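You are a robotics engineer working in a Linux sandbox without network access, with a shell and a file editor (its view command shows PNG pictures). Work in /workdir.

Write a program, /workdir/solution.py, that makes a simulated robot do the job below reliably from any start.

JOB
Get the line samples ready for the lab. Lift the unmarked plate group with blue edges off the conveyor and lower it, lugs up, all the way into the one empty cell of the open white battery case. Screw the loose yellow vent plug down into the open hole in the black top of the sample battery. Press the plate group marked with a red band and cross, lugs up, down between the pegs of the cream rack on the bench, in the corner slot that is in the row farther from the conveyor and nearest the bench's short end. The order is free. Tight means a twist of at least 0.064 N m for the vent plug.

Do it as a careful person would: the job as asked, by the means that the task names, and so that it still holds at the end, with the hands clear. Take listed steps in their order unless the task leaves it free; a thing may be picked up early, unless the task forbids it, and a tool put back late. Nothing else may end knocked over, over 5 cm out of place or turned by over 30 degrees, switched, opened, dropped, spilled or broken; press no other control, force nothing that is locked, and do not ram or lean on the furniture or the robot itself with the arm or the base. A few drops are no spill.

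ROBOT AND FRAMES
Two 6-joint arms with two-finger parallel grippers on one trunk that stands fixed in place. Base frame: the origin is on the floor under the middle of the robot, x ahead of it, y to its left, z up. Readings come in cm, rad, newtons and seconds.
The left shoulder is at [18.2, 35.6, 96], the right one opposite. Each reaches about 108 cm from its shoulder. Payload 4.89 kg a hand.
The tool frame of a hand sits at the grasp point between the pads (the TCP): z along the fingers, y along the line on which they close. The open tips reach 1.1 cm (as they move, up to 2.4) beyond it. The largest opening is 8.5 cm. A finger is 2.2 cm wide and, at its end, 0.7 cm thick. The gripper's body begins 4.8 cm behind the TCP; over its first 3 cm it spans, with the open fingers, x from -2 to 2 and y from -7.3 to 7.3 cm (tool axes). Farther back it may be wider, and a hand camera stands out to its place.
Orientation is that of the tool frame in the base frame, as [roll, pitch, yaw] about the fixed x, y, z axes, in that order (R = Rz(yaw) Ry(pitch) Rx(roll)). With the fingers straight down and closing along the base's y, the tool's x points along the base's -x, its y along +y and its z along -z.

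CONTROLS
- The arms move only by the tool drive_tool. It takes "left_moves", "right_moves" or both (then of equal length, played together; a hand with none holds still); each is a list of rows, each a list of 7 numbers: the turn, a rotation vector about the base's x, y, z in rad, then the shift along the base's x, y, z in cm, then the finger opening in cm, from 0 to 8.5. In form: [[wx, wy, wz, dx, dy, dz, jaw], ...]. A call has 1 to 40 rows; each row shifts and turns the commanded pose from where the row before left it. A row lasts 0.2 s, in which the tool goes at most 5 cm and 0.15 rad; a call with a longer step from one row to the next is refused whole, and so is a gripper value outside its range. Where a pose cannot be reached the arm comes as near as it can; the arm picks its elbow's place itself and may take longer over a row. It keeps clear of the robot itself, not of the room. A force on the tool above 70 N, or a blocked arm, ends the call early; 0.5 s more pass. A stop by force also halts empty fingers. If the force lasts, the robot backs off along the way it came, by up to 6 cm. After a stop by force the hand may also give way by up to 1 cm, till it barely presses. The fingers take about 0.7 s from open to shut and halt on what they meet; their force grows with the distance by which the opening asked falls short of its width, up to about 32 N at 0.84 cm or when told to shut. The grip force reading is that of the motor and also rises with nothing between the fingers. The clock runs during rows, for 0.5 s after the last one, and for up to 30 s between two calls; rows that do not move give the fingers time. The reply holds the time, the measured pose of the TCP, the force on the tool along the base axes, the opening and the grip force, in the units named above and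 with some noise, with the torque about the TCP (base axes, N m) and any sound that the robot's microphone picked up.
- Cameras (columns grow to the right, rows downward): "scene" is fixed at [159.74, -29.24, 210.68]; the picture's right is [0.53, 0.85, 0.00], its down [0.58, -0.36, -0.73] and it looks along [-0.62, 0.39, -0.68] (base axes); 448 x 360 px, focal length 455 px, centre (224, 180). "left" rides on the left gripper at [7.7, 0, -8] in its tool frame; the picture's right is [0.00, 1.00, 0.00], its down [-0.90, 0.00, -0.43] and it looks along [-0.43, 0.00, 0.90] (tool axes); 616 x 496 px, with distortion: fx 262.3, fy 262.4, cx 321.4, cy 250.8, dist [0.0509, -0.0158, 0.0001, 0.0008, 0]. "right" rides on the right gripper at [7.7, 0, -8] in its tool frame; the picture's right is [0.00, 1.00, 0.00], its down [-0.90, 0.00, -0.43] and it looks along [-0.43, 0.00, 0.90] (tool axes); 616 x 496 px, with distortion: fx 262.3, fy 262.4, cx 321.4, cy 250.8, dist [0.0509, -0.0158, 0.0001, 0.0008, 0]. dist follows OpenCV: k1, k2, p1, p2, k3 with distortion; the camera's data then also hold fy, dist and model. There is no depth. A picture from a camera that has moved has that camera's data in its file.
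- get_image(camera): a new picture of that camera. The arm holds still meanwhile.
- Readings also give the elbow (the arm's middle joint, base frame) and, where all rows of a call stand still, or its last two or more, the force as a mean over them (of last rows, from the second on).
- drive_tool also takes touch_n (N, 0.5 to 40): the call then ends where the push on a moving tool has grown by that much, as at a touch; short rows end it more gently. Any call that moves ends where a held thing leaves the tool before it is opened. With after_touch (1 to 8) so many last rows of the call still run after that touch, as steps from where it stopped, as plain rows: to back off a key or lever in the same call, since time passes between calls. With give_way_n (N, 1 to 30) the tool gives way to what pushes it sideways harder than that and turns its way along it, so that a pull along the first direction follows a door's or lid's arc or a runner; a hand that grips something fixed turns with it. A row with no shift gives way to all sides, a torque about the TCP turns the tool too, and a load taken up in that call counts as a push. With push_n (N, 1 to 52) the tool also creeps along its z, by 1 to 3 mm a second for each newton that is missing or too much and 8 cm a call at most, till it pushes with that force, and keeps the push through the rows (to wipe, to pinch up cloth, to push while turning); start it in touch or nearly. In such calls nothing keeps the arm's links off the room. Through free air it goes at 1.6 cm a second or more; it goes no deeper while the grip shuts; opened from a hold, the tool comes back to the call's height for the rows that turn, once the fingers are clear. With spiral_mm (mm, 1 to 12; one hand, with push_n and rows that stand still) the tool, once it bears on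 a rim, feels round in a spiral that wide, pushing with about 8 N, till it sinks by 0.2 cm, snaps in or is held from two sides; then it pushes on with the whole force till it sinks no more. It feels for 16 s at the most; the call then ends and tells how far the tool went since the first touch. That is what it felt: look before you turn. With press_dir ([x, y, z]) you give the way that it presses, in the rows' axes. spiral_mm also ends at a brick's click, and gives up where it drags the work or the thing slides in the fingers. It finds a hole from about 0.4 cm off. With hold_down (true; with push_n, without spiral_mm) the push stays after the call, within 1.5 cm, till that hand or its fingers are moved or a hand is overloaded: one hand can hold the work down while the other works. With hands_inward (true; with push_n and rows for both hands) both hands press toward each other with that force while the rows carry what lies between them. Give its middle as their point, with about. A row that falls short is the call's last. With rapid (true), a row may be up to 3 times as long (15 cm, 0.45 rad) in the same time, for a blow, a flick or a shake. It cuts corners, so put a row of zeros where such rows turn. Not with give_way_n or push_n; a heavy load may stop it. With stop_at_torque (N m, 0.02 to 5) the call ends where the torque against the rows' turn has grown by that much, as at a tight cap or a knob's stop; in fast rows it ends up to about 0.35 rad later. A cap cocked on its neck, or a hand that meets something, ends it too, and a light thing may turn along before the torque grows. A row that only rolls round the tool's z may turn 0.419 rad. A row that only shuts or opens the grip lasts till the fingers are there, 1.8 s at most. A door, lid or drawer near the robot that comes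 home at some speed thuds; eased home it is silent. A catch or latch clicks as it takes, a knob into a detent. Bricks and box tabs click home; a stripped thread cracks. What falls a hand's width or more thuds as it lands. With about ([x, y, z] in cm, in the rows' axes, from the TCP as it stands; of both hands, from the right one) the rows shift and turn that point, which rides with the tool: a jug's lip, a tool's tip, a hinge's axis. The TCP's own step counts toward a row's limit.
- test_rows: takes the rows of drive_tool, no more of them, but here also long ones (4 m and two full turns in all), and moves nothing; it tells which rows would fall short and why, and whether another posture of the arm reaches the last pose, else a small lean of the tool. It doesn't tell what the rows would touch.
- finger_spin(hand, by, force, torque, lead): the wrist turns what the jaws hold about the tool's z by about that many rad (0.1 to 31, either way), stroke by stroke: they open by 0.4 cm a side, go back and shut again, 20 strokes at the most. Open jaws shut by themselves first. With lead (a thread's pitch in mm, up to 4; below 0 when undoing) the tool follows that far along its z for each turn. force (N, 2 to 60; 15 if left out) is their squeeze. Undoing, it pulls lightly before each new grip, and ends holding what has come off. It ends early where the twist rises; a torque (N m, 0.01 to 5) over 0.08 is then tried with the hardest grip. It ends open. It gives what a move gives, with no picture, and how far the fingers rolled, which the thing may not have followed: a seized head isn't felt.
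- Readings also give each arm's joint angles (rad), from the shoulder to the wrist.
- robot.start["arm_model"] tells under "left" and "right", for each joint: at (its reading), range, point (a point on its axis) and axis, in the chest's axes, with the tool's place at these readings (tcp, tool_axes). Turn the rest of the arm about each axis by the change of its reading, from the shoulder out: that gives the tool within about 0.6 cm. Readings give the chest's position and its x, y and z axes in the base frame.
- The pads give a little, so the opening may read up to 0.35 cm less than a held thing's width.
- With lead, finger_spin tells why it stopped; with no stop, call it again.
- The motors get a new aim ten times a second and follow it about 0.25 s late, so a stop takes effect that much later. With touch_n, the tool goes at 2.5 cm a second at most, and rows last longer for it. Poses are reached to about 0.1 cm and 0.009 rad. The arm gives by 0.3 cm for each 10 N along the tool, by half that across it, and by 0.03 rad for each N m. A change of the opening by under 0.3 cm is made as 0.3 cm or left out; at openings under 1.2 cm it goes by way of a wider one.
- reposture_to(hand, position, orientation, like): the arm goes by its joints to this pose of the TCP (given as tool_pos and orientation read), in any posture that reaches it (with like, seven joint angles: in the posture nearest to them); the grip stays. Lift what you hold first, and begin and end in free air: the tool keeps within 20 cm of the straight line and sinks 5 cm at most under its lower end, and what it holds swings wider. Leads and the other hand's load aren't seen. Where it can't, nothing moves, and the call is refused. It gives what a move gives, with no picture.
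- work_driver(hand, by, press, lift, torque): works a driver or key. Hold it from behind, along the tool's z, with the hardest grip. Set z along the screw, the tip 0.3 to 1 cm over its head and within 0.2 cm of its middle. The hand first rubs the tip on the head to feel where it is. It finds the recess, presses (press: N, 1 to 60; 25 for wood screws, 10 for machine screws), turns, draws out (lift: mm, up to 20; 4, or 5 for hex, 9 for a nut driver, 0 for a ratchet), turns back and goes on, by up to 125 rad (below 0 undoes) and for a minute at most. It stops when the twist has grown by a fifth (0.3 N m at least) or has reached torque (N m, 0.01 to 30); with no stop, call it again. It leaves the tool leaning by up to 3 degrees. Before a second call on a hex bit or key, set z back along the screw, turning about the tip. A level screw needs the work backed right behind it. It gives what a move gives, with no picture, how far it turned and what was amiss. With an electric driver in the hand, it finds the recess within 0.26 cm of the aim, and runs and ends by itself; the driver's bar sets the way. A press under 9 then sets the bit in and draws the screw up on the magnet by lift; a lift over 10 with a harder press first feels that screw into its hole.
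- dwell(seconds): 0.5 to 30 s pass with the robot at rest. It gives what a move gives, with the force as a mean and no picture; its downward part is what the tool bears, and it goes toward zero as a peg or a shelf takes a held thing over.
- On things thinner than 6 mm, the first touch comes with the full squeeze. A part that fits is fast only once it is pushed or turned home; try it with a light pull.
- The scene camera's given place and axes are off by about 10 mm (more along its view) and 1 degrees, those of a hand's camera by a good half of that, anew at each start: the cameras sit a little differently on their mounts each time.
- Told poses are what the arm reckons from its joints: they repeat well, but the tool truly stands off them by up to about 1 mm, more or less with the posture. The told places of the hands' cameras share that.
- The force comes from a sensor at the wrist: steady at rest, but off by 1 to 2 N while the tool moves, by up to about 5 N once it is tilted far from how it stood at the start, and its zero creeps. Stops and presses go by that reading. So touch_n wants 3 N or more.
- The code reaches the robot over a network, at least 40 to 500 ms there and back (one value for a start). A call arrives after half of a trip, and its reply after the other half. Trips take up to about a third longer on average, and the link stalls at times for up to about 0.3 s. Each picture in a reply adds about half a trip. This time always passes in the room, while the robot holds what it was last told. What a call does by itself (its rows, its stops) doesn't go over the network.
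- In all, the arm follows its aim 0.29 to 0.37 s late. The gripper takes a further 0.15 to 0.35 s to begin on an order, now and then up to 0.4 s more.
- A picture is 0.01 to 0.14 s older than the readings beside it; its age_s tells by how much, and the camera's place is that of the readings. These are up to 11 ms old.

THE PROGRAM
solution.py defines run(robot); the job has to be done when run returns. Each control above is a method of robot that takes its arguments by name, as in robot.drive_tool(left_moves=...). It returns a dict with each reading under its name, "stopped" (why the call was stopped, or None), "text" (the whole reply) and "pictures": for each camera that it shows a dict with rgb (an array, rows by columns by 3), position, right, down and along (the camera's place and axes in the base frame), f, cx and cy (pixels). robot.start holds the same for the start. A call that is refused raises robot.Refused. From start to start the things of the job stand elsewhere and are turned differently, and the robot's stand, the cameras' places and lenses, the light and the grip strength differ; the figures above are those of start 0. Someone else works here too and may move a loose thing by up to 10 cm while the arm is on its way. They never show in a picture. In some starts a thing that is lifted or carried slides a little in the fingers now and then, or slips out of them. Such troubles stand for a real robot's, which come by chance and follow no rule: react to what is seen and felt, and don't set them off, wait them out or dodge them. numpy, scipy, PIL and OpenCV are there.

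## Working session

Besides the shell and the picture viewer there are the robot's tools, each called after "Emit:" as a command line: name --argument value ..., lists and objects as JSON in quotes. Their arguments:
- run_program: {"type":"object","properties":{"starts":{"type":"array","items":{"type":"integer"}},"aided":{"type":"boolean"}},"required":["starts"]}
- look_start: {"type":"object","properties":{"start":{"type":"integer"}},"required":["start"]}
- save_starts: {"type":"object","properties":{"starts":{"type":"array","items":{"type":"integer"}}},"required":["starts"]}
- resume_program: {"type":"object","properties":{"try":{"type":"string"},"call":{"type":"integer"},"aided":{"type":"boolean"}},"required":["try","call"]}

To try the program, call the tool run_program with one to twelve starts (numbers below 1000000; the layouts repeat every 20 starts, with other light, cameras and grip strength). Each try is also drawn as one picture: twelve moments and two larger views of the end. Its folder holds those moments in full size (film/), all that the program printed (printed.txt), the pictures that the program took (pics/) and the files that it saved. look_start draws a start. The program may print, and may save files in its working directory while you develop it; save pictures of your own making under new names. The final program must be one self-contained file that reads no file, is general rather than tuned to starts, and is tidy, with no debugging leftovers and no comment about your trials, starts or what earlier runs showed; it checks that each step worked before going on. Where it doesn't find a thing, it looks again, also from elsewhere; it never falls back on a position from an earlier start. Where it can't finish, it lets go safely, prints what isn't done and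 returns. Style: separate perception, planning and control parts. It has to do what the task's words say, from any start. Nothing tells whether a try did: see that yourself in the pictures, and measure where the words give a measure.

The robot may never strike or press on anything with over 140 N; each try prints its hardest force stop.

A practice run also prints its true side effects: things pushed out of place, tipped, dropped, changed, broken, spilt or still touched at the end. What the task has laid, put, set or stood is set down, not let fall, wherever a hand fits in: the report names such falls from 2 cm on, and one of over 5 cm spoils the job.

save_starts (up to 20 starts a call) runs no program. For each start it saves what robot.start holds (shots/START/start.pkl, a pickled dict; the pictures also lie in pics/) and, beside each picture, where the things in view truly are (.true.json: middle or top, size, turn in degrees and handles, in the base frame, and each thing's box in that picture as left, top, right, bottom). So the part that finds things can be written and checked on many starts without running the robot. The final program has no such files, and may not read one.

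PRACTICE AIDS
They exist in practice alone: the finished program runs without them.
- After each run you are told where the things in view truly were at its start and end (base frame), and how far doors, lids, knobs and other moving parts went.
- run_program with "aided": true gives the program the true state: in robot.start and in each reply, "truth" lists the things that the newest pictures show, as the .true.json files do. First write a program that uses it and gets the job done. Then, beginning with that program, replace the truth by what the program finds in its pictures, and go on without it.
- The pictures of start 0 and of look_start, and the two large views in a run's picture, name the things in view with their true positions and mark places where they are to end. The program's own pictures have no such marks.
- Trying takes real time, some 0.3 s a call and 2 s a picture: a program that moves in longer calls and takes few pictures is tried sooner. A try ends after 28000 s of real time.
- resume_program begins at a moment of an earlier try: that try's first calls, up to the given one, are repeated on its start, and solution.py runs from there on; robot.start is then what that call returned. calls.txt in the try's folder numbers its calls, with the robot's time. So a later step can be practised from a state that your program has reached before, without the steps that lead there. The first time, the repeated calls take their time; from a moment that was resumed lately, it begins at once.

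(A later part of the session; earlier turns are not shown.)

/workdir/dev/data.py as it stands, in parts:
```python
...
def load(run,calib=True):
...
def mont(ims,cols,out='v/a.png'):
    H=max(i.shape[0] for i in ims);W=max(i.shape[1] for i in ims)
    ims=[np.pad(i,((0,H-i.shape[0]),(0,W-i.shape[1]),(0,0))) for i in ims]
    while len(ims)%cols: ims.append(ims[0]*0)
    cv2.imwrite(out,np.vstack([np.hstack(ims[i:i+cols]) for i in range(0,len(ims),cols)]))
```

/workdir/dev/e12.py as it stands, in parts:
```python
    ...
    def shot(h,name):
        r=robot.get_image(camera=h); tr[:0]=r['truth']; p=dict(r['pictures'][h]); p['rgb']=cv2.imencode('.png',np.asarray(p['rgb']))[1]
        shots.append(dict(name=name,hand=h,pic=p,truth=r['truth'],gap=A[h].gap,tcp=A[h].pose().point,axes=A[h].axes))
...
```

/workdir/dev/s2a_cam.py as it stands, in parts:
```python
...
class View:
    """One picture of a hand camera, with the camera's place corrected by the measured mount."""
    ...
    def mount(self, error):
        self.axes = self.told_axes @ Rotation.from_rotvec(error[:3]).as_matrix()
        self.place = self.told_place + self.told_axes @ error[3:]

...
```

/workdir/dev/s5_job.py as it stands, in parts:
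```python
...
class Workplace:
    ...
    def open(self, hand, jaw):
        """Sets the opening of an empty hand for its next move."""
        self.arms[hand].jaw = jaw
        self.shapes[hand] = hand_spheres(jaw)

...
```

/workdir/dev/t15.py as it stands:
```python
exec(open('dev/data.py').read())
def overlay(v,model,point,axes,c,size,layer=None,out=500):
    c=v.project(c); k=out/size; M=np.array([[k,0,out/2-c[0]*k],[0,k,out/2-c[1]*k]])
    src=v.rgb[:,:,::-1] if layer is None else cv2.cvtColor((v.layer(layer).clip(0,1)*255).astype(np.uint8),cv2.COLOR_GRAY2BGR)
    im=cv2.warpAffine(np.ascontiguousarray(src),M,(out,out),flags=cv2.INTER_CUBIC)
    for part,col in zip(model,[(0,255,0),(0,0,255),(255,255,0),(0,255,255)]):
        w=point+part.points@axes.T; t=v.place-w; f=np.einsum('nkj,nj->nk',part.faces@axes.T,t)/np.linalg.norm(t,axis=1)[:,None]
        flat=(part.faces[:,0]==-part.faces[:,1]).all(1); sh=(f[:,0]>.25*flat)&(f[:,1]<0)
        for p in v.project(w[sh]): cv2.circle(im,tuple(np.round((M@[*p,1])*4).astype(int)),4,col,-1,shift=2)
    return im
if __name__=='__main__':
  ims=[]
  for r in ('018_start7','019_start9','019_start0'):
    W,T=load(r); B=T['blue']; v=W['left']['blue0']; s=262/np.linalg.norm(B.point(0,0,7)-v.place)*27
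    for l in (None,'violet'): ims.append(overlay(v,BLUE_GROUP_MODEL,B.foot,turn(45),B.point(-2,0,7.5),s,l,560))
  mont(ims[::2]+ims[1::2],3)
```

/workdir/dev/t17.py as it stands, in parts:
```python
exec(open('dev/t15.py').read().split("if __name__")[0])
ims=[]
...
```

Emit:
run_program --starts '[1,4]' --aided true

```text
start 1: the program ran to its end; ended at 392 s after 187 calls; force stops 0; side effects: group belt is still touched; picture: runs/020_start1/film.png
truly, at the start (base frame, cm): plate group middle [107.5, 54.1, 99.5], turned 45.0 degrees; dry sample battery middle [70.9, -23.1, 99.6], turned 89.0 degrees; red-crossed plate group middle [43.6, -1.7, 97.5], turned 45.0 degrees; fourth rack slot top [82.7, -1.4, 90.8], turned 45.0 degrees; vent plug middle [59.5, -25.1, 108.2], turned 89.0 degrees; vent plug middle [64.1, -25.2, 108.2], turned 89.0 degrees; vent plug middle [68.6, -25.3, 108.2], turned 89.0 degrees; vent plug middle [73.2, -25.4, 108.2], turned 89.0 degrees; vent plug middle [77.7, -25.5, 108.2], turned 89.0 degrees; vent plug middle [62.9, -5.0, 90.8], turned 45.0 degrees; white plate group middle [61.7, 6.6, 97.9], turned 135.0 degrees; white plate group middle [64.9, 9.8, 97.9], turned 135.0 degrees
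truly, at the end (base frame, cm): plate group middle [71.5, 16.1, 103.0], turned -45.0 degrees; dry sample battery middle [70.9, -23.1, 99.6], turned 89.0 degrees; red-crossed plate group middle [82.7, -1.6, 98.3], turned 45.0 degrees; fourth rack slot top [82.7, -1.4, 90.8], turned 45.0 degrees; white plate group middle [74.5, 19.3, 97.9], turned 135.0 degrees; white plate group middle [68.1, 13.0, 97.9], turned 135.0 degrees; empty battery case middle [69.7, 14.6, 98.0], turned 135.0 degrees; white plate group middle [77.7, 22.5, 97.9], turned 135.0 degrees; white plate group middle [64.9, 9.8, 97.9], turned 135.0 degrees; white plate group middle [61.7, 6.6, 97.9], turned 135.0 degrees; vent plug middle [68.6, -25.3, 108.2], turned 89.0 degrees; vent plug middle [64.1, -25.2, 108.2], turned 89.0 degrees; vent plug middle [73.2, -25.4, 108.2], turned 89.0 degrees; vent plug middle [59.5, -25.1, 108.2], turned 89.0 degrees; vent plug middle [77.7, -25.5, 108.2], turned 89.0 degrees; vent plug middle [82.3, -25.5, 108.2], turned 110.0 degrees
truly, parts that move: tamper foot slides from 0 (shut) to 28 (open) mm: -0 at the start, -0 to -0 on the way, -0 at the end; slat belt slides from 0 (shut) to 520 (open) mm: -0 at the start, -0 to -0 on the way, -0 at the end; top bench drawer slides from 0 (shut) to 380 (open) mm: 0 at the start, 0 to 0 on the way, 0 at the end
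the second hand cannot reach the lug

start 4: the program ran to its end; ended at 102 s after 41 calls; force stops 0; side effects: group reject is still touched; picture: runs/020_start4/film.png
truly, at the start (base frame, cm): plate group middle [107.5, 54.2, 99.5], turned 45.0 degrees; dry sample battery middle [81.3, -21.9, 99.6], turned 44.0 degrees; red-crossed plate group middle [42.1, 4.5, 97.5], turned 45.0 degrees; fourth rack slot top [82.7, -1.4, 90.8], turned 45.0 degrees; vent plug middle [71.8, -15.3, 108.2], turned 44.0 degrees; vent plug middle [75.0, -18.6, 108.2], turned 44.0 degrees; vent plug middle [78.2, -21.8, 108.2], turned 44.0 degrees; vent plug middle [62.9, -4.9, 90.8], turned 45.0 degrees; vent plug middle [81.3, -25.1, 108.2], turned 44.0 degrees; vent plug middle [84.5, -28.3, 108.2], turned 44.0 degrees; white plate group middle [60.3, 12.8, 97.9], turned 135.0 degrees
truly, at the end (base frame, cm): plate group middle [107.5, 54.2, 99.5], turned 45.0 degrees; dry sample battery middle [81.3, -21.9, 99.6], turned 44.0 degrees; red-crossed plate group middle [42.1, 4.6, 107.4], turned 45.0 degrees; fourth rack slot top [82.7, -1.4, 90.8], turned 45.0 degrees; white plate group middle [60.3, 12.8, 97.9], turned 135.0 degrees; white plate group middle [63.5, 16.0, 97.9], turned 135.0 degrees; vent plug middle [62.9, -4.9, 90.8], turned 45.0 degrees; white plate group middle [66.7, 19.2, 97.9], turned 135.0 degrees; empty battery case middle [68.3, 20.8, 98.0], turned 135.0 degrees; vent plug middle [71.8, -15.3, 108.2], turned 44.0 degrees; white plate group middle [73.1, 25.6, 97.9], turned 135.0 degrees; vent plug middle [75.0, -18.6, 108.2], turned 44.0 degrees; white plate group middle [76.3, 28.8, 97.9], turned 135.0 degrees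; vent plug middle [78.2, -21.8, 108.2], turned 44.0 degrees
truly, parts that move: tamper foot slides from 0 (shut) to 28 (open) mm: -0 at the start, -0 to -0 on the way, -0 at the end; slat belt slides from 0 (shut) to 520 (open) mm: -0 at the start, -0 to -0 on the way, -0 at the end
no free way for the right hand
```

```bash
cd /workdir; grep -v 'survey/\|look/go\|go/reach\|screw/' runs/020_start1/log.txt | sed 's/  */ /g' | cut -c1-215; grep 'screw/' runs/020_start1/log.txt | grep feel | sed 's/  */ /g' | cut -c1-140
```

```text
 fit find/fit [0, 1, 2, 3, 4, 5] [ 70.91 -23.1 90. ] 178.8 pitch -0.0 moved [-0.15 -0.15 0. ] 0.63/0.57/853 ERR dry sampl [-0.01 0. 0.05] -0.2 tilt 0
 fit find/fit [0, 1, 2, 3, 4, 5] [ 70.8 -27.64 90. ] -1.2 pitch -0.0 moved [ 0.31 -0.38 0. ] 0.48/0.07/847 
 fit find/fit [0, 1, 2, 3, 4, 5] [ 66.36 -23.02 90. ] 178.9 pitch -0.0 moved [0.14 0.02 0. ] 0.56/0.03/855 
 fit find/fit [0, 1, 2, 3, 4, 5] [69.81 14.57 90. ] 44.9 pitch -0.0 moved [0.26 0.18 0. ] 0.85/0.80/488 ERR empty bat [ 0.05 -0.1 0. ] -0.1 tilt 0
 fit find/fit [0, 1, 2, 3, 4, 5] [66.59 11.34 90. ] 44.9 pitch -0.0 moved [0.3 0.18 0. ] 0.65/0.08/585 
 fit find/fit [0, 1, 2, 3, 4, 5] [73.04 17.77 90. ] 44.8 pitch -0.0 moved [0.57 0.16 0. ] 0.80/0.08/405 
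 fit find/fit [0, 1, 2, 3, 4, 5] [43.55 -1.64 90. ] 45.2 pitch -0.0 moved [-0.06 0.22 0. ] 0.77/0.67/595 ERR red-cross [0.01 0.08 0.05] 0.2 tilt 0
 fit find/fit [0, 1, 2, 3, 4, 5] [98. -2.09 90. ] 45.0 pitch -0.0 moved [-0.06 -0.06 0. ] 0.74/0.67/438 
 fit find/fit [0, 1, 2, 3, 4, 5] [92.71 3.21 90. ] 44.9 pitch -0.0 moved [-0.06 -0. 0. ] 0.61/0.11/459 
 fit find/fit [0, 1, 2, 3, 4, 5] [103.25 -7.42 90. ] 45.0 pitch -0.0 moved [-0.12 -0.12 0. ] 0.59/0.09/387 
 fit find/fit [0, 1, 2, 3, 4, 5] [62.98 -4.89 90. ] 0.0 pitch -0.0 moved [-0.02 -0.14 0. ] 0.90/0.90/96 ERR vent plug [0.08 0.11 0. ] -45.0 tilt 0
 fit find/fit [0, 1, 2, 3, 4, 5] [106.24 -35.5 90. ] 0.0 pitch -0.0 moved [0.24 0. 0. ] 0.68/0.68/66 ERR rubber st [-0.96 -1.3 0. ] -45.0 tilt 0
 fit find/fit [0, 1, 2, 3, 4, 5] [108.5 -33.18 90. ] 0.0 pitch -0.0 moved [ 0. -0.18 0. ] 0.45/0.45/72 ERR rubber st [1.3 1.02 0. ] -45.0 tilt 0
 fit find/fit [6, 7, 8, 9, 10, 11] [69.97 14.42 90. ] 44.8 pitch -0.0 moved [0.1 0.14 0. ] 0.48/0.10/1046 ERR empty bat [ 0.07 -0.32 0. ] -0.2 tilt 0
 fit find/fit [6, 7, 8, 9, 10, 11] [66.69 11.2 90. ] 44.8 pitch -0.0 moved [0.1 0.18 0. ] 0.49/0.13/905 
 fit find/fit [6, 7, 8, 9, 10, 11] [73.22 17.64 90. ] 44.9 pitch -0.0 moved [0.08 0.12 0. ] 0.42/0.07/1128 
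 fit find/fit [6, 7, 8, 9, 10, 11] [107.98 54.18 92. ] 44.1 pitch -0.0 moved [0.46 0.15 0. ] 0.65/0.36/298 ERR plate gro [ 0.4 -0.28 0.05] -0.9 tilt 0
 fit find/fit [6, 7, 8, 9, 10, 11] [108.08 54. 92. ] 41.6 pitch -0.0 moved [-2.58 -0.38 0. ] 0.61/0.36/298 ERR plate gro [ 0.37 -0.46 0.05] -3.4 tilt 0
 fit find/fit [6, 7, 8, 9, 10, 11] [106.51 52.8 92. ] 40.7 pitch -0.0 moved [1.45 0.14 0. ] 0.37/0.26/298 ERR plate gro [-1.6 -0.34 0.05] -4.3 tilt 0
 fit find/fit [6, 7, 8, 9, 10, 11] [110.12 56.29 92. ] 49.3 pitch -0.0 moved [-2.52 0.31 0. ] 0.37/0.23/291 
 fit refit/fit [12, 13] [97.9 -2.1 90. ] 45.3 pitch -0.0 moved [-0.08 0.06 0. ] 0.56/0.47/329 
 fit refit/fit [14, 15] [43.53 -1.65 90. ] 46.0 pitch -0.0 moved [-0.02 -0. 0. ] 0.65/0.54/277 ERR red-cross [-0.01 0.08 0.05] 1.0 tilt 0
 fit refit/fit [16] [43.53 -1.74 90. ] 44.7 pitch -0.0 moved [-0.06 -0.06 0. ] 0.64/0.60/136 ERR red-cross [-0.07 0.02 0.05] -0.3 tilt 0
#38 79 r _run_code/take/move [ 43.35 -1.86 102.03] 46/19.8 F [ 0.9 -1.3 1. ] T [0.14 0.16 0.07] g 7.0 0.0 {'touch_n': 6} 
#39 81 r _run_code/take/grip [ 43.33 -1.85 102.05] 46/19.9 F [ 3.2 -1.6 1.9] T [ 0.02 0.14 -0.06] g 3.8 24.0 
#40 82 r _run_code/lift/move [ 43.35 -1.91 104.98] 46/20.0 F [ 0.2 -0.8 -11.2] T [0.05 0.06 0.02] g 3.8 23.9 
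#41 84 r _run_code/lift/move [ 43.34 -1.84 111.93] 46/20.1 F [ 1.4 -1. -11.6] T [0.08 0.22 0.07] g 3.8 23.9 
 fit _run_code/measure_hold [17] [82.84 -1.27 98.68] 45.5 pitch -0.8 moved [ 0.17 -0.03 0.08] 0.81/0.59/205 ERR red-cross [0.01 0.04 0.13] 0.5 tilt 1
#44 91 r enter/reach/move [ 82.5 -1.68 108.35] 45/19.3 F [ 0.7 -0.5 -11.1] T [0.03 0.14 0.05] g 3.8 23.5 
#45 91 r enter/reach/move [ 82.44 -1.69 108.25] 45/18.6 F [ 1.3 -0.9 -11. ] T [0.09 0.22 0.1 ] g 3.8 23.5 
#46 93 r _run_code/enter/feel [ 82.45 -1.69 108.27] 45/18.7 F [ 1.3 -0.7 -10.8] T [0.06 0.22 0.1 ] g 3.8 23.9 
#47 95 r _run_code/enter/shift [ 82.51 -1.75 105.33] 45/18.7 F [ 0.4 -0.2 -10.6] T [-0.02 0.12 0.03] g 3.8 24.1 {'touch_n': 4} 
#48 98 r _run_module_as_main/_run_code/shift [ 82.53 -1.73 102.87] 45/19.2 F [3.7 0.3 8.3] T [0.15 0.25 0. ] g 3.8 23.4 {'touch_n': 20} 
#49 100 r _run_code/let_go/grip [ 82.49 -1.78 102.87] 45/19.1 F [ 0.7 -0.6 1.2] T [0.06 0.12 0.05] g 5.96 0.0 
#50 102 r _run_code/let_go/shift [ 82.42 -1.69 109.74] 45/18.7 F [ 1.1 -0.3 0.6] T [0.03 0.17 0.03] g 5.96 0.0 
 fit refit/fit [18, 19] [ 70.89 -23.12 90. ] 178.8 pitch -0.0 moved [0.02 0.02 0. ] 0.62/0.51/418 ERR dry sampl [0.01 0.02 0.05] -0.2 tilt 0
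 fit refit/fit [20, 21] [62.94 -4.93 90. ] 0.0 pitch -0.0 moved [-0.04 -0.04 0. ] 0.89/0.89/48 ERR vent plug [0.04 0.07 0. ] -45.0 tilt 0
 fit refit/fit [22] [62.96 -4.91 90. ] 0.0 pitch -0.0 moved [0.02 0.02 0. ] 0.92/0.92/24 ERR vent plug [0.06 0.09 0. ] -45.0 tilt 0
#61 119 r _run_code/take/move [62.99 -5. 92.57] 73/0.0 F [ 1.3 -0.5 0.5] T [0.06 0.19 0.01] g 4.68 0.1 {'touch_n': 6} 
#62 121 r _run_code/take/grip [62.99 -5. 92.56] 73/-0.0 F [ 0.9 -0.3 0.5] T [0.02 0.12 0.02] g 2.64 23.8 
#63 123 r _run_code/lift/move [62.87 -4.92 95.58] 73/-0.0 F [ 0.6 -0.2 -0.2] T [ 0.04 0.08 -0.01] g 2.64 23.5 
#64 126 r _run_code/lift/move [ 63.05 -4.91 113.61] 74/0.1 F [ 0.9 0.1 -0.1] T [-0.03 0.14 0. ] g 2.64 23.5 
 fit refit/fit [23] [ 70.93 -23.08 90. ] 178.7 pitch -0.0 moved [-0.04 -0.04 0. ] 0.53/0.36/102 ERR dry sampl [-0.03 -0.02 0.05] -0.3 tilt 0
#67 131 r _run_code/reach/move [ 82.23 -25.63 111.5 ] 47/0.1 F [ 0.1 -0.4 0.6] T [0.07 0.02 0.02] g 2.64 23.6 
#68 134 r _run_module_as_main/_run_code/shift [ 82.2 -25.57 110.3 ] 47/0.1 F [0.9 0.4 0.8] T [0. 0.07 0.02] g 2.64 23.2 {'touch_n': 4} TOUCH
#128 279 r _run_code/let_go/grip [ 81.68 -25.42 110.33] -23/-0.3 F [ 0.2 -0.6 0.6] T [0.07 0.03 0.01] g 3.72 0.1 
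#129 280 r _run_code/let_go/shift [ 81.67 -25.41 114.26] -23/-0.3 F [ 0.6 -0.6 -0.1] T [0.07 0.08 0. ] g 3.72 0.0 
 fit refit/fit [24, 25] [69.87 14.44 90. ] 45.3 pitch -0.0 moved [-0.06 0.08 0. ] 0.39/0.00/540 ERR empty bat [ 0. -0.24 0. ] 0.3 tilt 0
 fit find/fit [24, 25] [69.78 14.35 90. ] 45.2 pitch -0.0 moved [-0.08 0.22 0. ] 0.37/0.01/538 ERR empty bat [-0.12 -0.24 0. ] 0.2 tilt 0
 fit find/fit [24, 25] [73.01 17.6 90. ] 45.2 pitch -0.0 moved [0.08 0.06 0. ] 0.35/0.02/550 
 fit find/fit [24, 25] [66.56 11.13 90. ] 45.1 pitch -0.0 moved [-0.04 0.22 0. ] 0.37/0.05/506 
 fit find/fit [26, 27, 28, 29, 30, 31] [69.97 14.43 90. ] 45.1 pitch -0.0 moved [ 0.1 -0.2 0. ] 0.65/0.40/1169 ERR empty bat [ 0.07 -0.31 0. ] 0.1 tilt 0
 fit find/fit [26, 27, 28, 29, 30, 31] [66.73 11.19 90. ] 45.1 pitch -0.0 moved [ 0.12 -0.2 0. ] 0.64/0.08/1059 
 fit find/fit [26, 27, 28, 29, 30, 31] [73.19 17.68 90. ] 45.0 pitch -0.0 moved [ 0.08 -0.18 0. ] 0.59/0.26/1196 
 fit refit/fit [32, 33] [69.79 14.49 90. ] 45.1 pitch -0.0 moved [-0.08 0.16 0. ] 0.37/0.00/518 ERR empty bat [-0.02 -0.15 0. ] 0.1 tilt 0
 fit find/fit [32, 33] [69.97 14.32 90. ] 45.0 pitch -0.0 moved [ 0.2 -0.1 0. ] 0.36/0.00/519 ERR empty bat [-0.01 -0.38 0. ] 0.0 tilt 0
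 fit find/fit [32, 33] [73.01 17.72 90. ] 45.1 pitch -0.0 moved [0.16 0.14 0. ] 0.37/0.01/523 
 fit find/fit [32, 33] [66.67 11.03 90. ] 45.0 pitch -0.0 moved [ 0.14 -0.1 0. ] 0.35/0.01/490 
 fit find/fit [34, 35, 36, 37, 38, 39] [69.97 14.36 90. ] 45.0 pitch -0.0 moved [0.06 0.1 0. ] 0.63/0.34/1172 ERR empty bat [ 0.03 -0.36 0. ] 0.0 tilt 0
 fit find/fit [34, 35, 36, 37, 38, 39] [66.74 11.12 90. ] 45.0 pitch -0.0 moved [-0.1 -0.08 0. ] 0.62/0.09/1035 
 fit find/fit [34, 35, 36, 37, 38, 39] [73.22 17.59 90. ] 45.0 pitch -0.0 moved [0.04 0.08 0. ] 0.55/0.09/1249 
 fit refit/fit [40, 41] [69.87 14.44 90. ] 45.2 pitch -0.0 moved [-0.02 0.12 0. ] 0.49/0.00/536 ERR empty bat [ 0. -0.24 0. ] 0.2 tilt 0
 fit refit/fit [42, 43] [107.78 54.04 92. ] 44.0 pitch -0.0 moved [-0.24 0.04 0. ] 0.82/0.81/301 ERR plate gro [ 0.16 -0.24 0.05] -1.0 tilt 0
 fit refit/fit [44] [107.4 54.05 92. ] 46.2 pitch -0.0 moved [-0.25 0.28 0. ] 0.79/0.72/107 ERR plate gro [-0.1 0.04 0.05] 1.2 tilt 0
#173 364 l _run_code/take/move [107.06 53.47 105.16] 44/52.2 F [0.1 1.2 2.6] T [-0.32 0.19 -0.1 ] g 7.04 0.1 {'touch_n': 6} 
#174 366 l _run_code/take/grip [107.09 53.47 105.23] 44/52.1 F [-2.7 3.2 4.4] T [-0.33 0.18 -0.22] g 3.84 23.5 
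#175 368 l _run_code/lift/move [106.15 52.38 108.81] 44/51.5 F [ -1.5 2.7 -10.1] T [-0.27 0.23 -0.07] g 3.8 24.3 
#176 371 l _run_code/lift/move [100.44 46.98 122.65] 44/52.3 F [ -0.2 2.5 -10.3] T [-0.44 0.16 -0.23] g 3.8 23.5 
 fit line_up/measure_hold [45, 46, 47] [ 71.18 16.42 108.04] -44.7 pitch 1.9 moved [-0.47 -0.07 -0.46] 0.70/0.67/307 ERR plate gro [ 0.01 -0.08 -0.21] 0.3 tilt 2
 fit refit/fit [45, 46] [69.71 14.59 90. ] 44.9 pitch -0.0 moved [-0. 0.22 0. ] 0.83/0.74/323 ERR empty bat [ 0.01 -0.01 0. ] -0.1 tilt 0
#184 384 l enter/reach/move [ 70.92 16.67 120.45] -45/54.2 F [ 1.2 0.5 -12.6] T [ 0.01 0.09 -0.1 ] g 3.8 24.0 
#185 385 l _run_code/enter/feel [ 70.91 16.65 120.45] -45/54.1 F [ 1.2 0.5 -12.5] T [ 0.01 0.1 -0.1 ] g 3.8 23.5 
#186 388 l _run_code/enter/shift [ 70.91 16.69 117.49] -45/54.1 F [ 1.3 0.4 -11.7] T [ 0.11 0.16 -0.11] g 3.8 23.6 {'touch_n': 4} 
#187 392 l _run_module_as_main/_run_code/shift [ 70.91 16.66 108.86] -45/54.1 F [ 1.4 -0.2 -12.5] T [ 0.06 0.11 -0.09] g 3.8 23.7 {'touch_n': 10} 
PRINT the second hand cannot reach the lug
#71 140 r _run_code/screw/feel [ 82.25 -25.53 110.27] -23/-0.3 F [ 0.8 2.6 -2. ] T [0.13 0.08 0.02] g 2.64 15.0 
#73 144 r _run_code/screw/feel [ 82.25 -25.52 110.28] -23/-0.2 F [ 0.9 -0.6 0.6] T [0.07 0.09 0.01] g 3.68 0.2 
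#77 156 r _run_code/screw/feel [ 82.07 -25.47 110.28] -22/-0.3 F [2. 5.1 0.8] T [0.11 0.02 0.05] g 2.68 14.0 
#79 159 r _run_code/screw/feel [ 82.08 -25.46 110.27] -22/-0.3 F [-0.1 -0.3 0.6] T [ 0.04 -0.01 0.01] g 3.72 0.1 
#83 171 r _run_code/screw/feel [ 81.93 -25.42 110.24] -22/-0.5 F [-0.3 2.9 0. ] T [0.26 0.08 0.01] g 2.68 14.3 
#85 174 r _run_code/screw/feel [ 81.95 -25.52 110.3 ] -23/-0.2 F [ 0.2 -0.4 0.1] T [0.06 0.01 0.01] g 3.72 0.0 
#89 186 r _run_code/screw/feel [ 81.91 -25.38 110.25] -23/-0.2 F [1.3 3.2 0.6] T [0.04 0.12 0.1 ] g 2.68 13.7 
#91 189 r _run_code/screw/feel [ 81.87 -25.47 110.27] -23/-0.2 F [ 0.3 -0.3 0.2] T [0.03 0.04 0. ] g 3.72 0.1 
#95 201 r _run_code/screw/feel [ 81.91 -25.4 110.34] -23/-0.2 F [2. 2.6 0.5] T [0.03 0.06 0.11] g 2.68 14.1 
#97 204 r _run_code/screw/feel [ 81.91 -25.46 110.34] -23/-0.2 F [ 0.7 -0.3 0.6] T [0.03 0.09 0. ] g 3.72 0.1 
#101 215 r _run_code/screw/feel [ 81.88 -25.39 110.32] -23/-0.3 F [1. 4. 0.9] T [0.04 0.1 0.11] g 2.68 13.7 
#103 218 r _run_code/screw/feel [ 81.89 -25.37 110.32] -23/-0.2 F [ 0.8 -0.2 0.5] T [0.02 0.1 0.01] g 3.72 0.0 
#107 230 r _run_code/screw/feel [ 81.79 -25.34 110.32] -23/-0.2 F [2.4 2.4 0.4] T [0.1 0.11 0.09] g 2.68 14.0 
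#109 234 r _run_code/screw/feel [ 81.72 -25.43 110.33] -23/-0.2 F [ 0.9 -0.2 -0.1] T [0.02 0.11 0.01] g 3.72 0.0 
#113 245 r _run_code/screw/feel [ 81.78 -25.34 110.33] -23/-0.2 F [1.8 3.3 0.6] T [-0.07 0.1 0.08] g 2.68 13.9 
#115 248 r _run_code/screw/feel [ 81.75 -25.45 110.33] -23/-0.2 F [ 0.6 -0.4 0.9] T [0.06 0.09 0.01] g 3.72 0.1 
#119 259 r _run_code/screw/feel [ 81.81 -25.35 110.34] -23/-0.2 F [0.2 3.4 0.7] T [0.19 0.07 0.11] g 2.68 13.8 
#121 263 r _run_code/screw/feel [ 81.81 -25.35 110.34] -23/-0.2 F [ 0.4 -0.8 0.6] T [0.1 0.04 0. ] g 3.72 0.1 
#125 275 r _run_code/screw/feel [ 81.68 -25.29 110.31] -22/-0.2 F [0.9 1.1 0.5] T [0.21 0.05 0.13] g 2.68 14.0 
#127 278 r _run_code/screw/feel [ 81.68 -25.42 110.34] -23/-0.3 F [ 0.5 -0.6 0.5] T [0.07 0.07 0.01] g 3.72 0.1 
```

```bash
cd /workdir; cat > dev/sh.py <<'E'
exec(open('dev/t15.py').read().split("if __name__")[0])
import sys
def shots(run):
    S,F=pickle.load(open(glob.glob(f'runs/{run}*/shots.pkl')[0],'rb')); V_=[]
    for s in S:
        p=dict(s['pic']); p['rgb']=cv2.imdecode(p['rgb'],1); v=View(p,s['gap']); v.mount(s['error']); v.shot=s; V_.append(v)
    for h in('left','right'):
        for v in [v for v in V_ if v.shot['hand']==h][:6]: v.mount(next((w.shot['error'] for w in V_ if w.shot['hand']==h and w.shot['error'].any()),np.zeros(6)))
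    return V_,F
if __name__=='__main__':
    V_,F=shots(sys.argv[1]); ids=list(map(int,sys.argv[2:])); k=1 if len(ids)<5 else .75
    ims=[cv2.putText(cv2.resize(V_[i].rgb[:,:,::-1],None,fx=k,fy=k,interpolation=cv2.INTER_AREA),str(i),(5,20),0,.6,(0,255,0),2) for i in ids]
    mont(ims,min(len(ids),2 if len(ids)==4 else 3 if len(ids)<7 else 4))
E
python dev/sh.py 020_start1 24 25 17 23 45 46 47 44
```

```text
(no output)
```

View /workdir/v/a.png

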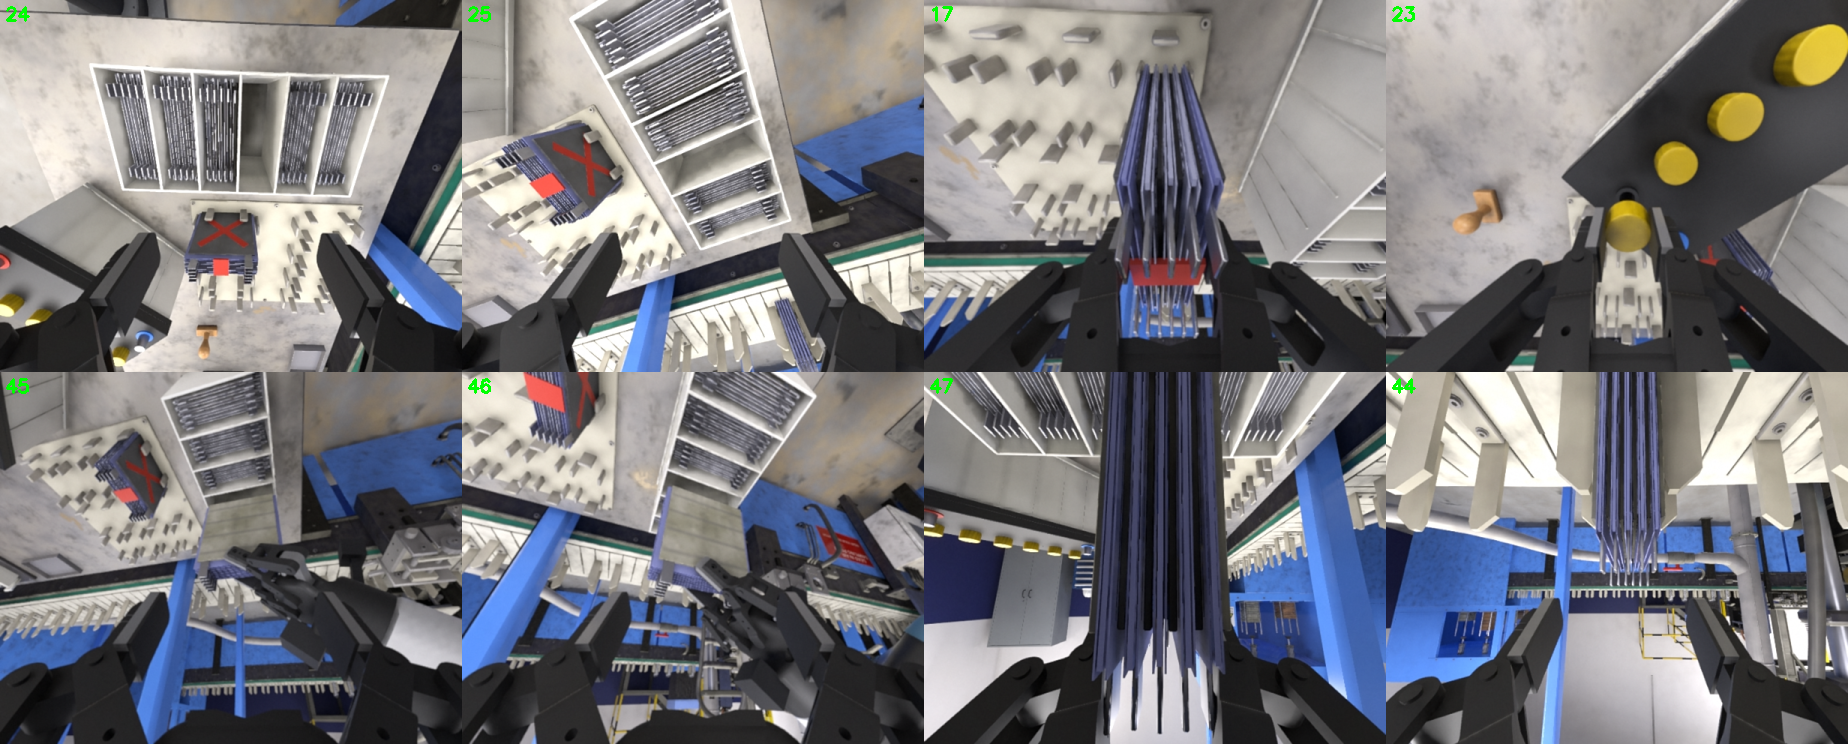

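```bash
cd /workdir/dev; wc -l s*.py dbg.py; cat s1_geom.py s2a_cam.py
```

```text
  116 s1_geom.py
  150 s2a_cam.py
  195 s2b_fit.py
  196 s2c_things.py
  163 s3_plan.py
  153 s3b_grips.py
   84 s4_ctrl.py
  361 s5_job.py
   13 sh.py
   40 dbg.py
 1471 total
"""Gets the line samples ready for the lab.

The program has four parts: the sizes of the things and of the robot, perception, planning and control.
The job at the end of the file puts them together. Lengths are in cm, angles in degrees, forces in N.
"""
import itertools
from dataclasses import dataclass, replace
from functools import cached_property

import cv2
import numpy as np
from scipy.optimize import least_squares
from scipy.spatial.distance import cdist
from scipy.spatial.transform import Rotation

# ======================================================================================================
# Sizes and small helpers
# ======================================================================================================

UP = np.array([0.0, 0.0, 1.0])
BENCH_Z, BELT_Z = 90.0, 92.0

GROUP = np.array([11.8, 3.8, 13.3])          # body of a plate group: length, thickness, height
LUG_X, LUG_WIDTH, LUG_HEIGHT = 4.35, 1.2, 1.8
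CASE = np.array([27.7, 12.9, 16.0])
CASE_FLOOR, CELLS, PITCH = 0.4, 6, 4.54      # the vent holes have the pitch of the cells
BATTERY = np.array([28.4, 13.7, 17.4])
PLUG_RADIUS, PLUG_HEIGHT = 1.35, 1.6
RACK, RACK_PLATE = np.array([36.4, 31.2, 5.6]), 0.8
NECK_HEIGHT, THREAD_LEAD = 0.5, 0.4          # where a loose plug rests above the lid; its way for each turn


class Trouble(Exception):
    """A step did not work out; the message says what was seen or felt."""


def direction(heading):
    a = np.radians(heading)
    return np.array([np.cos(a), np.sin(a), 0.0])


def bearing(vector):
    return float(np.degrees(np.arctan2(vector[1], vector[0])))


def wrap(angle, period=360.0):
    return (angle + period / 2) % period - period / 2


def turn(heading):
    return Rotation.from_euler('z', heading, degrees=True).as_matrix()


def at_height(point, z):
    return np.array([point[0], point[1], z], float)


def sind(angle):
    return np.sin(np.radians(angle))


def cosd(angle):
    return np.cos(np.radians(angle))


@dataclass
class Pose:
    """A tool pose whose fingers close level: they lean from straight down by `tilt` toward `heading`."""
    point: np.ndarray
    heading: float
    tilt: float

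    @classmethod
    def of(cls, point, axes, near_heading):
        heading = near_heading + wrap(bearing(axes[:, 1]) - 90 - near_heading)
        return cls(point, heading, float(np.degrees(np.arctan2(axes[:, 2] @ direction(heading), -axes[2, 2]))))

    @property
    def axes(self):
        return Rotation.from_euler('ZY', [self.heading, 180 - self.tilt], degrees=True).as_matrix()

    def shifted(self, shift):
        return replace(self, point=self.point + shift)

    def drawn_back(self, distance):
        return self.shifted(-distance * self.axes[:, 2])

    def turned_about(self, centre, angle):
        return Pose(centre + turn(angle) @ (self.point - centre), self.heading + angle, self.tilt)


@dataclass
class Box:
    """An upright box: the middle of its foot, the heading of its first side, its size and its corners' radius."""
    foot: np.ndarray
    heading: float
    size: np.ndarray
    rounding: float = 0.0

    @property
    def top(self):
        return self.foot + self.size[2] * UP

    def point(self, x, y=0.0, z=0.0):
        return self.foot + turn(self.heading) @ [x, y, z]

    def facing(self, heading):
        return replace(self, heading=heading)

    def distance(self, points):
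        d = np.abs((points - self.foot) @ turn(self.heading) - [0, 0, self.size[2] / 2]) - np.asarray(self.size) / 2
        flat = d[..., :2] + self.rounding
        flat = np.linalg.norm(np.maximum(flat, 0), axis=-1) + np.minimum(flat.max(axis=-1), 0) - self.rounding
        return np.hypot(np.maximum(flat, 0), np.maximum(d[..., 2], 0)) + np.minimum(np.maximum(flat, d[..., 2]), 0)


# ======================================================================================================
# Perception: pictures and camera mounts
# ======================================================================================================

class View:
    """One picture of a hand camera, with the camera's place corrected by the measured mount."""

    def __init__(self, picture, gap):
        self.rgb = np.ascontiguousarray(picture['rgb'], np.uint8)
        self.told_place = np.array(picture['position'], float)
        self.told_axes = Rotation.from_matrix(
            np.array([picture['right'], picture['down'], picture['along']]).T).as_matrix()
        self.lens = np.array([[picture['f'], 0, picture['cx'] - 0.5],
                              [0, picture.get('fy', picture['f']), picture['cy'] - 0.5], [0, 0, 1]])
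        self.distortion = np.array(picture.get('dist', np.zeros(5)), float)
        self.free = free_of_fingers(self.rgb.shape[:2], gap)
        self.layers = {}
        self.mount(np.zeros(6))

    def mount(self, error):
        self.axes = self.told_axes @ Rotation.from_rotvec(error[:3]).as_matrix()
        self.place = self.told_place + self.told_axes @ error[3:]

    def normalised(self, pixels):
        flat = cv2.undistortPoints(np.asarray(pixels, float).reshape(-1, 1, 2), self.lens, self.distortion)
        return np.c_[flat.reshape(-1, 2), np.ones(len(flat))]

    def project(self, points):
        """Pixels of points; what lies behind or far beside the camera comes out far off the picture."""
        q = (points - self.place) @ self.axes
        x = q[..., :2] / np.maximum(q[..., 2:], 0.4 * np.linalg.norm(q[..., :2], axis=-1, keepdims=True) + 1e-6)
        k1, k2, p1, p2, k3 = self.distortion
        a, b = x[..., :1], x[..., 1:]
        r2 = np.minimum(a * a + b * b, 2.6)
        x = x * (1 + r2 * (k1 + r2 * (k2 + r2 * k3))) + np.concatenate(
            [2 * p1 * a * b + p2 * (r2 + 2 * a * a), p1 * (r2 + 2 * b * b) + 2 * p2 * a * b], -1)
        return x * np.diag(self.lens)[:2] + self.lens[:2, 2]

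    def sees(self, pixels):
        return sample(self.free, pixels) > 254

    def layer(self, name):
        """The picture reduced to one quality, such as its lightness or how yellow it is."""
        if name not in self.layers:
            self.layers[name] = LAYERS[name](*cv2.split(self.balanced)).astype(np.float32)
        return self.layers[name]

    @cached_property
    def balanced(self):
        """Colours from 0 to about 1, with the light surfaces made grey."""
        rgb = cv2.GaussianBlur(self.rgb.astype(np.float32), (0, 0), 0.7)
        pixels = rgb[self.free > 0][::7]
        high, low = pixels.max(1), pixels.min(1)
        plain = pixels[(low > 0.6 * high) & (high < 248) & (high > 70)]
        white = np.median(plain / plain.mean(1, keepdims=True), 0) if len(plain) > 200 else np.ones(3)
        return (rgb / white / np.clip(np.percentile(high, 90), 140, 240)).astype(np.float32)

    @cached_property
    def features(self):
        grey = cv2.createCLAHE(2.0, (4, 4)).apply(cv2.cvtColor(self.rgb, cv2.COLOR_RGB2GRAY))
        finder = cv2.SIFT_create(1500, contrastThreshold=0.015, enable_precise_upscale=True)
        points, marks = finder.detectAndCompute(grey, cv2.erode(self.free, np.ones((15, 15), np.uint8)))
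        if len(points) < 2:
            return np.zeros((0, 3)), np.zeros(0), np.zeros((0, 128))
        return (self.normalised([p.pt for p in points]), np.array([p.size for p in points]),
                np.sqrt(marks / marks.sum(1, keepdims=True)))


def relief(image, operation, width):
    return cv2.morphologyEx(image, operation, cv2.getStructuringElement(cv2.MORPH_ELLIPSE, (width, width)))


LAYERS = {
    'light': lambda r, g, b: (r + g + b) / 3,
    'dark': lambda r, g, b: 1 - (r + g + b) / 3,
    'black': lambda r, g, b: np.clip((0.55 - np.maximum(np.maximum(r, g), b)) / 0.15, 0, 1),
    'light lines': lambda r, g, b: np.clip(relief((r + g + b) / 3, cv2.MORPH_TOPHAT, 9) / 0.15, 0, 1),
    'dark spots': lambda r, g, b: np.clip(relief((r + g + b) / 3, cv2.MORPH_BLACKHAT, 25) / 0.25, 0, 1),
    'yellow': lambda r, g, b: np.clip(2.5 * (np.minimum(r, 1.15 * g) - b - 2 * np.maximum(0.75 * r - g, 0)) / (r + 0.1) - 0.4, 0, 1),
    'red': lambda r, g, b: np.clip(2.5 * (r - np.maximum(g, b) - np.maximum(g - b, 0)) / (r + 0.1) - 0.2, 0, 1),
    'violet': lambda r, g, b: np.clip((0.95 * b - np.maximum(r, g) - 3 * np.maximum(g - r - 0.03 * b, 0)) / 0.18, 0, 1),
}


def sample(image, pixels):
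    """Values of an image at pixels of any array shape; zero outside it."""
    flat = np.asarray(pixels, np.float32).reshape(-1, 2)
    rows = np.resize(flat, (len(flat) // 1024 + 1, 1024, 2)) if len(flat) else np.zeros((1, 1, 2), np.float32)
    return cv2.remap(image, rows, None, cv2.INTER_LINEAR).reshape(-1)[:len(flat)].reshape(np.shape(pixels)[:-1])


def free_of_fingers(shape, gap):
    """Mask of the part of a hand camera's picture that the fingers do not cover."""
    mask = np.full(shape, 255, np.uint8)
    share = np.clip(gap / 8.5, 0, 1)
    shut = np.array([(-4, 276), (38, 276), (62, 342), (125, 360), (330, 492), (330, 500), (-4, 500)])
    wide = np.array([(84, 292), (130, 292), (176, 352), (240, 376), (330, 392), (330, 500), (104, 500)])
    outline = shut + share * (wide - shut)
    for side in (-1, 1):
        cv2.fillPoly(mask, [np.round(outline * [side, 1] + [320, 0]).astype(np.int32)], 0)
    mask[425:] = 0
    mask[[0, 1]] = mask[:, [0, 1, -2, -1]] = 0
    return cv2.erode(mask, np.ones((13, 13), np.uint8))


def off_epipolar(a, b, in_a, in_b):
    """How far, in pixels, pairs of image points are from showing one point in space."""
    base = b.place - a.place
    line_a = np.cross(in_b @ b.axes.T, base) @ a.axes
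    line_b = np.cross(base, in_a @ a.axes.T) @ b.axes
    norm = np.sqrt((line_a[:, :2] ** 2).sum(1) + (line_b[:, :2] ** 2).sum(1) + 1e-9)
    return (line_b * in_b).sum(1) / norm * a.lens[0, 0]


def matches(a, b):
    (rays_a, size_a, marks_a), (rays_b, size_b, marks_b) = a.features, b.features
    if not len(rays_a) or not len(rays_b) or np.linalg.norm(a.place - b.place) < 3:
        return None
    likeness = marks_a @ marks_b.T
    i, j = np.arange(len(rays_a)), likeness.argmax(1)
    best, mutual = likeness[i, j], likeness.argmax(0)[j] == i
    likeness[i, j] = 0
    good = mutual & (1 - best < 0.64 * (1 - likeness.max(1)))
    good &= np.abs(off_epipolar(a, b, rays_a[i], rays_b[j])) < 15
    i, j = i[good], j[good]
    return a, b, rays_a[i], rays_b[j], 1 / np.hypot(1, (size_a[i] + size_b[j]) / 12)


class Camera:
    """A hand camera. It learns how it sits on its mount from features that several of its pictures share."""
    SPREAD = np.array([0.01, 0.01, 0.01, 0.5, 0.5, 0.5])

    def __init__(self):
        self.views, self.pairs, self.error = [], [], np.zeros(6)

    def add(self, view):
        self.pairs += [pair for pair in (matches(other, view) for other in self.views) if pair and len(pair[2]) > 5]
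        self.views.append(view)

    def calibrate(self):
        def misfit(error):
            for view in self.views:
                view.mount(error)
            return np.concatenate([off_epipolar(*pair[:4]) * pair[4] for pair in self.pairs] + [0.3 * error / self.SPREAD])

        for tolerance in (3.0, 1.0, 0.3):
            self.error = least_squares(misfit, self.error, loss='cauchy', f_scale=tolerance, x_scale=self.SPREAD).x
        misfit(self.error)
```

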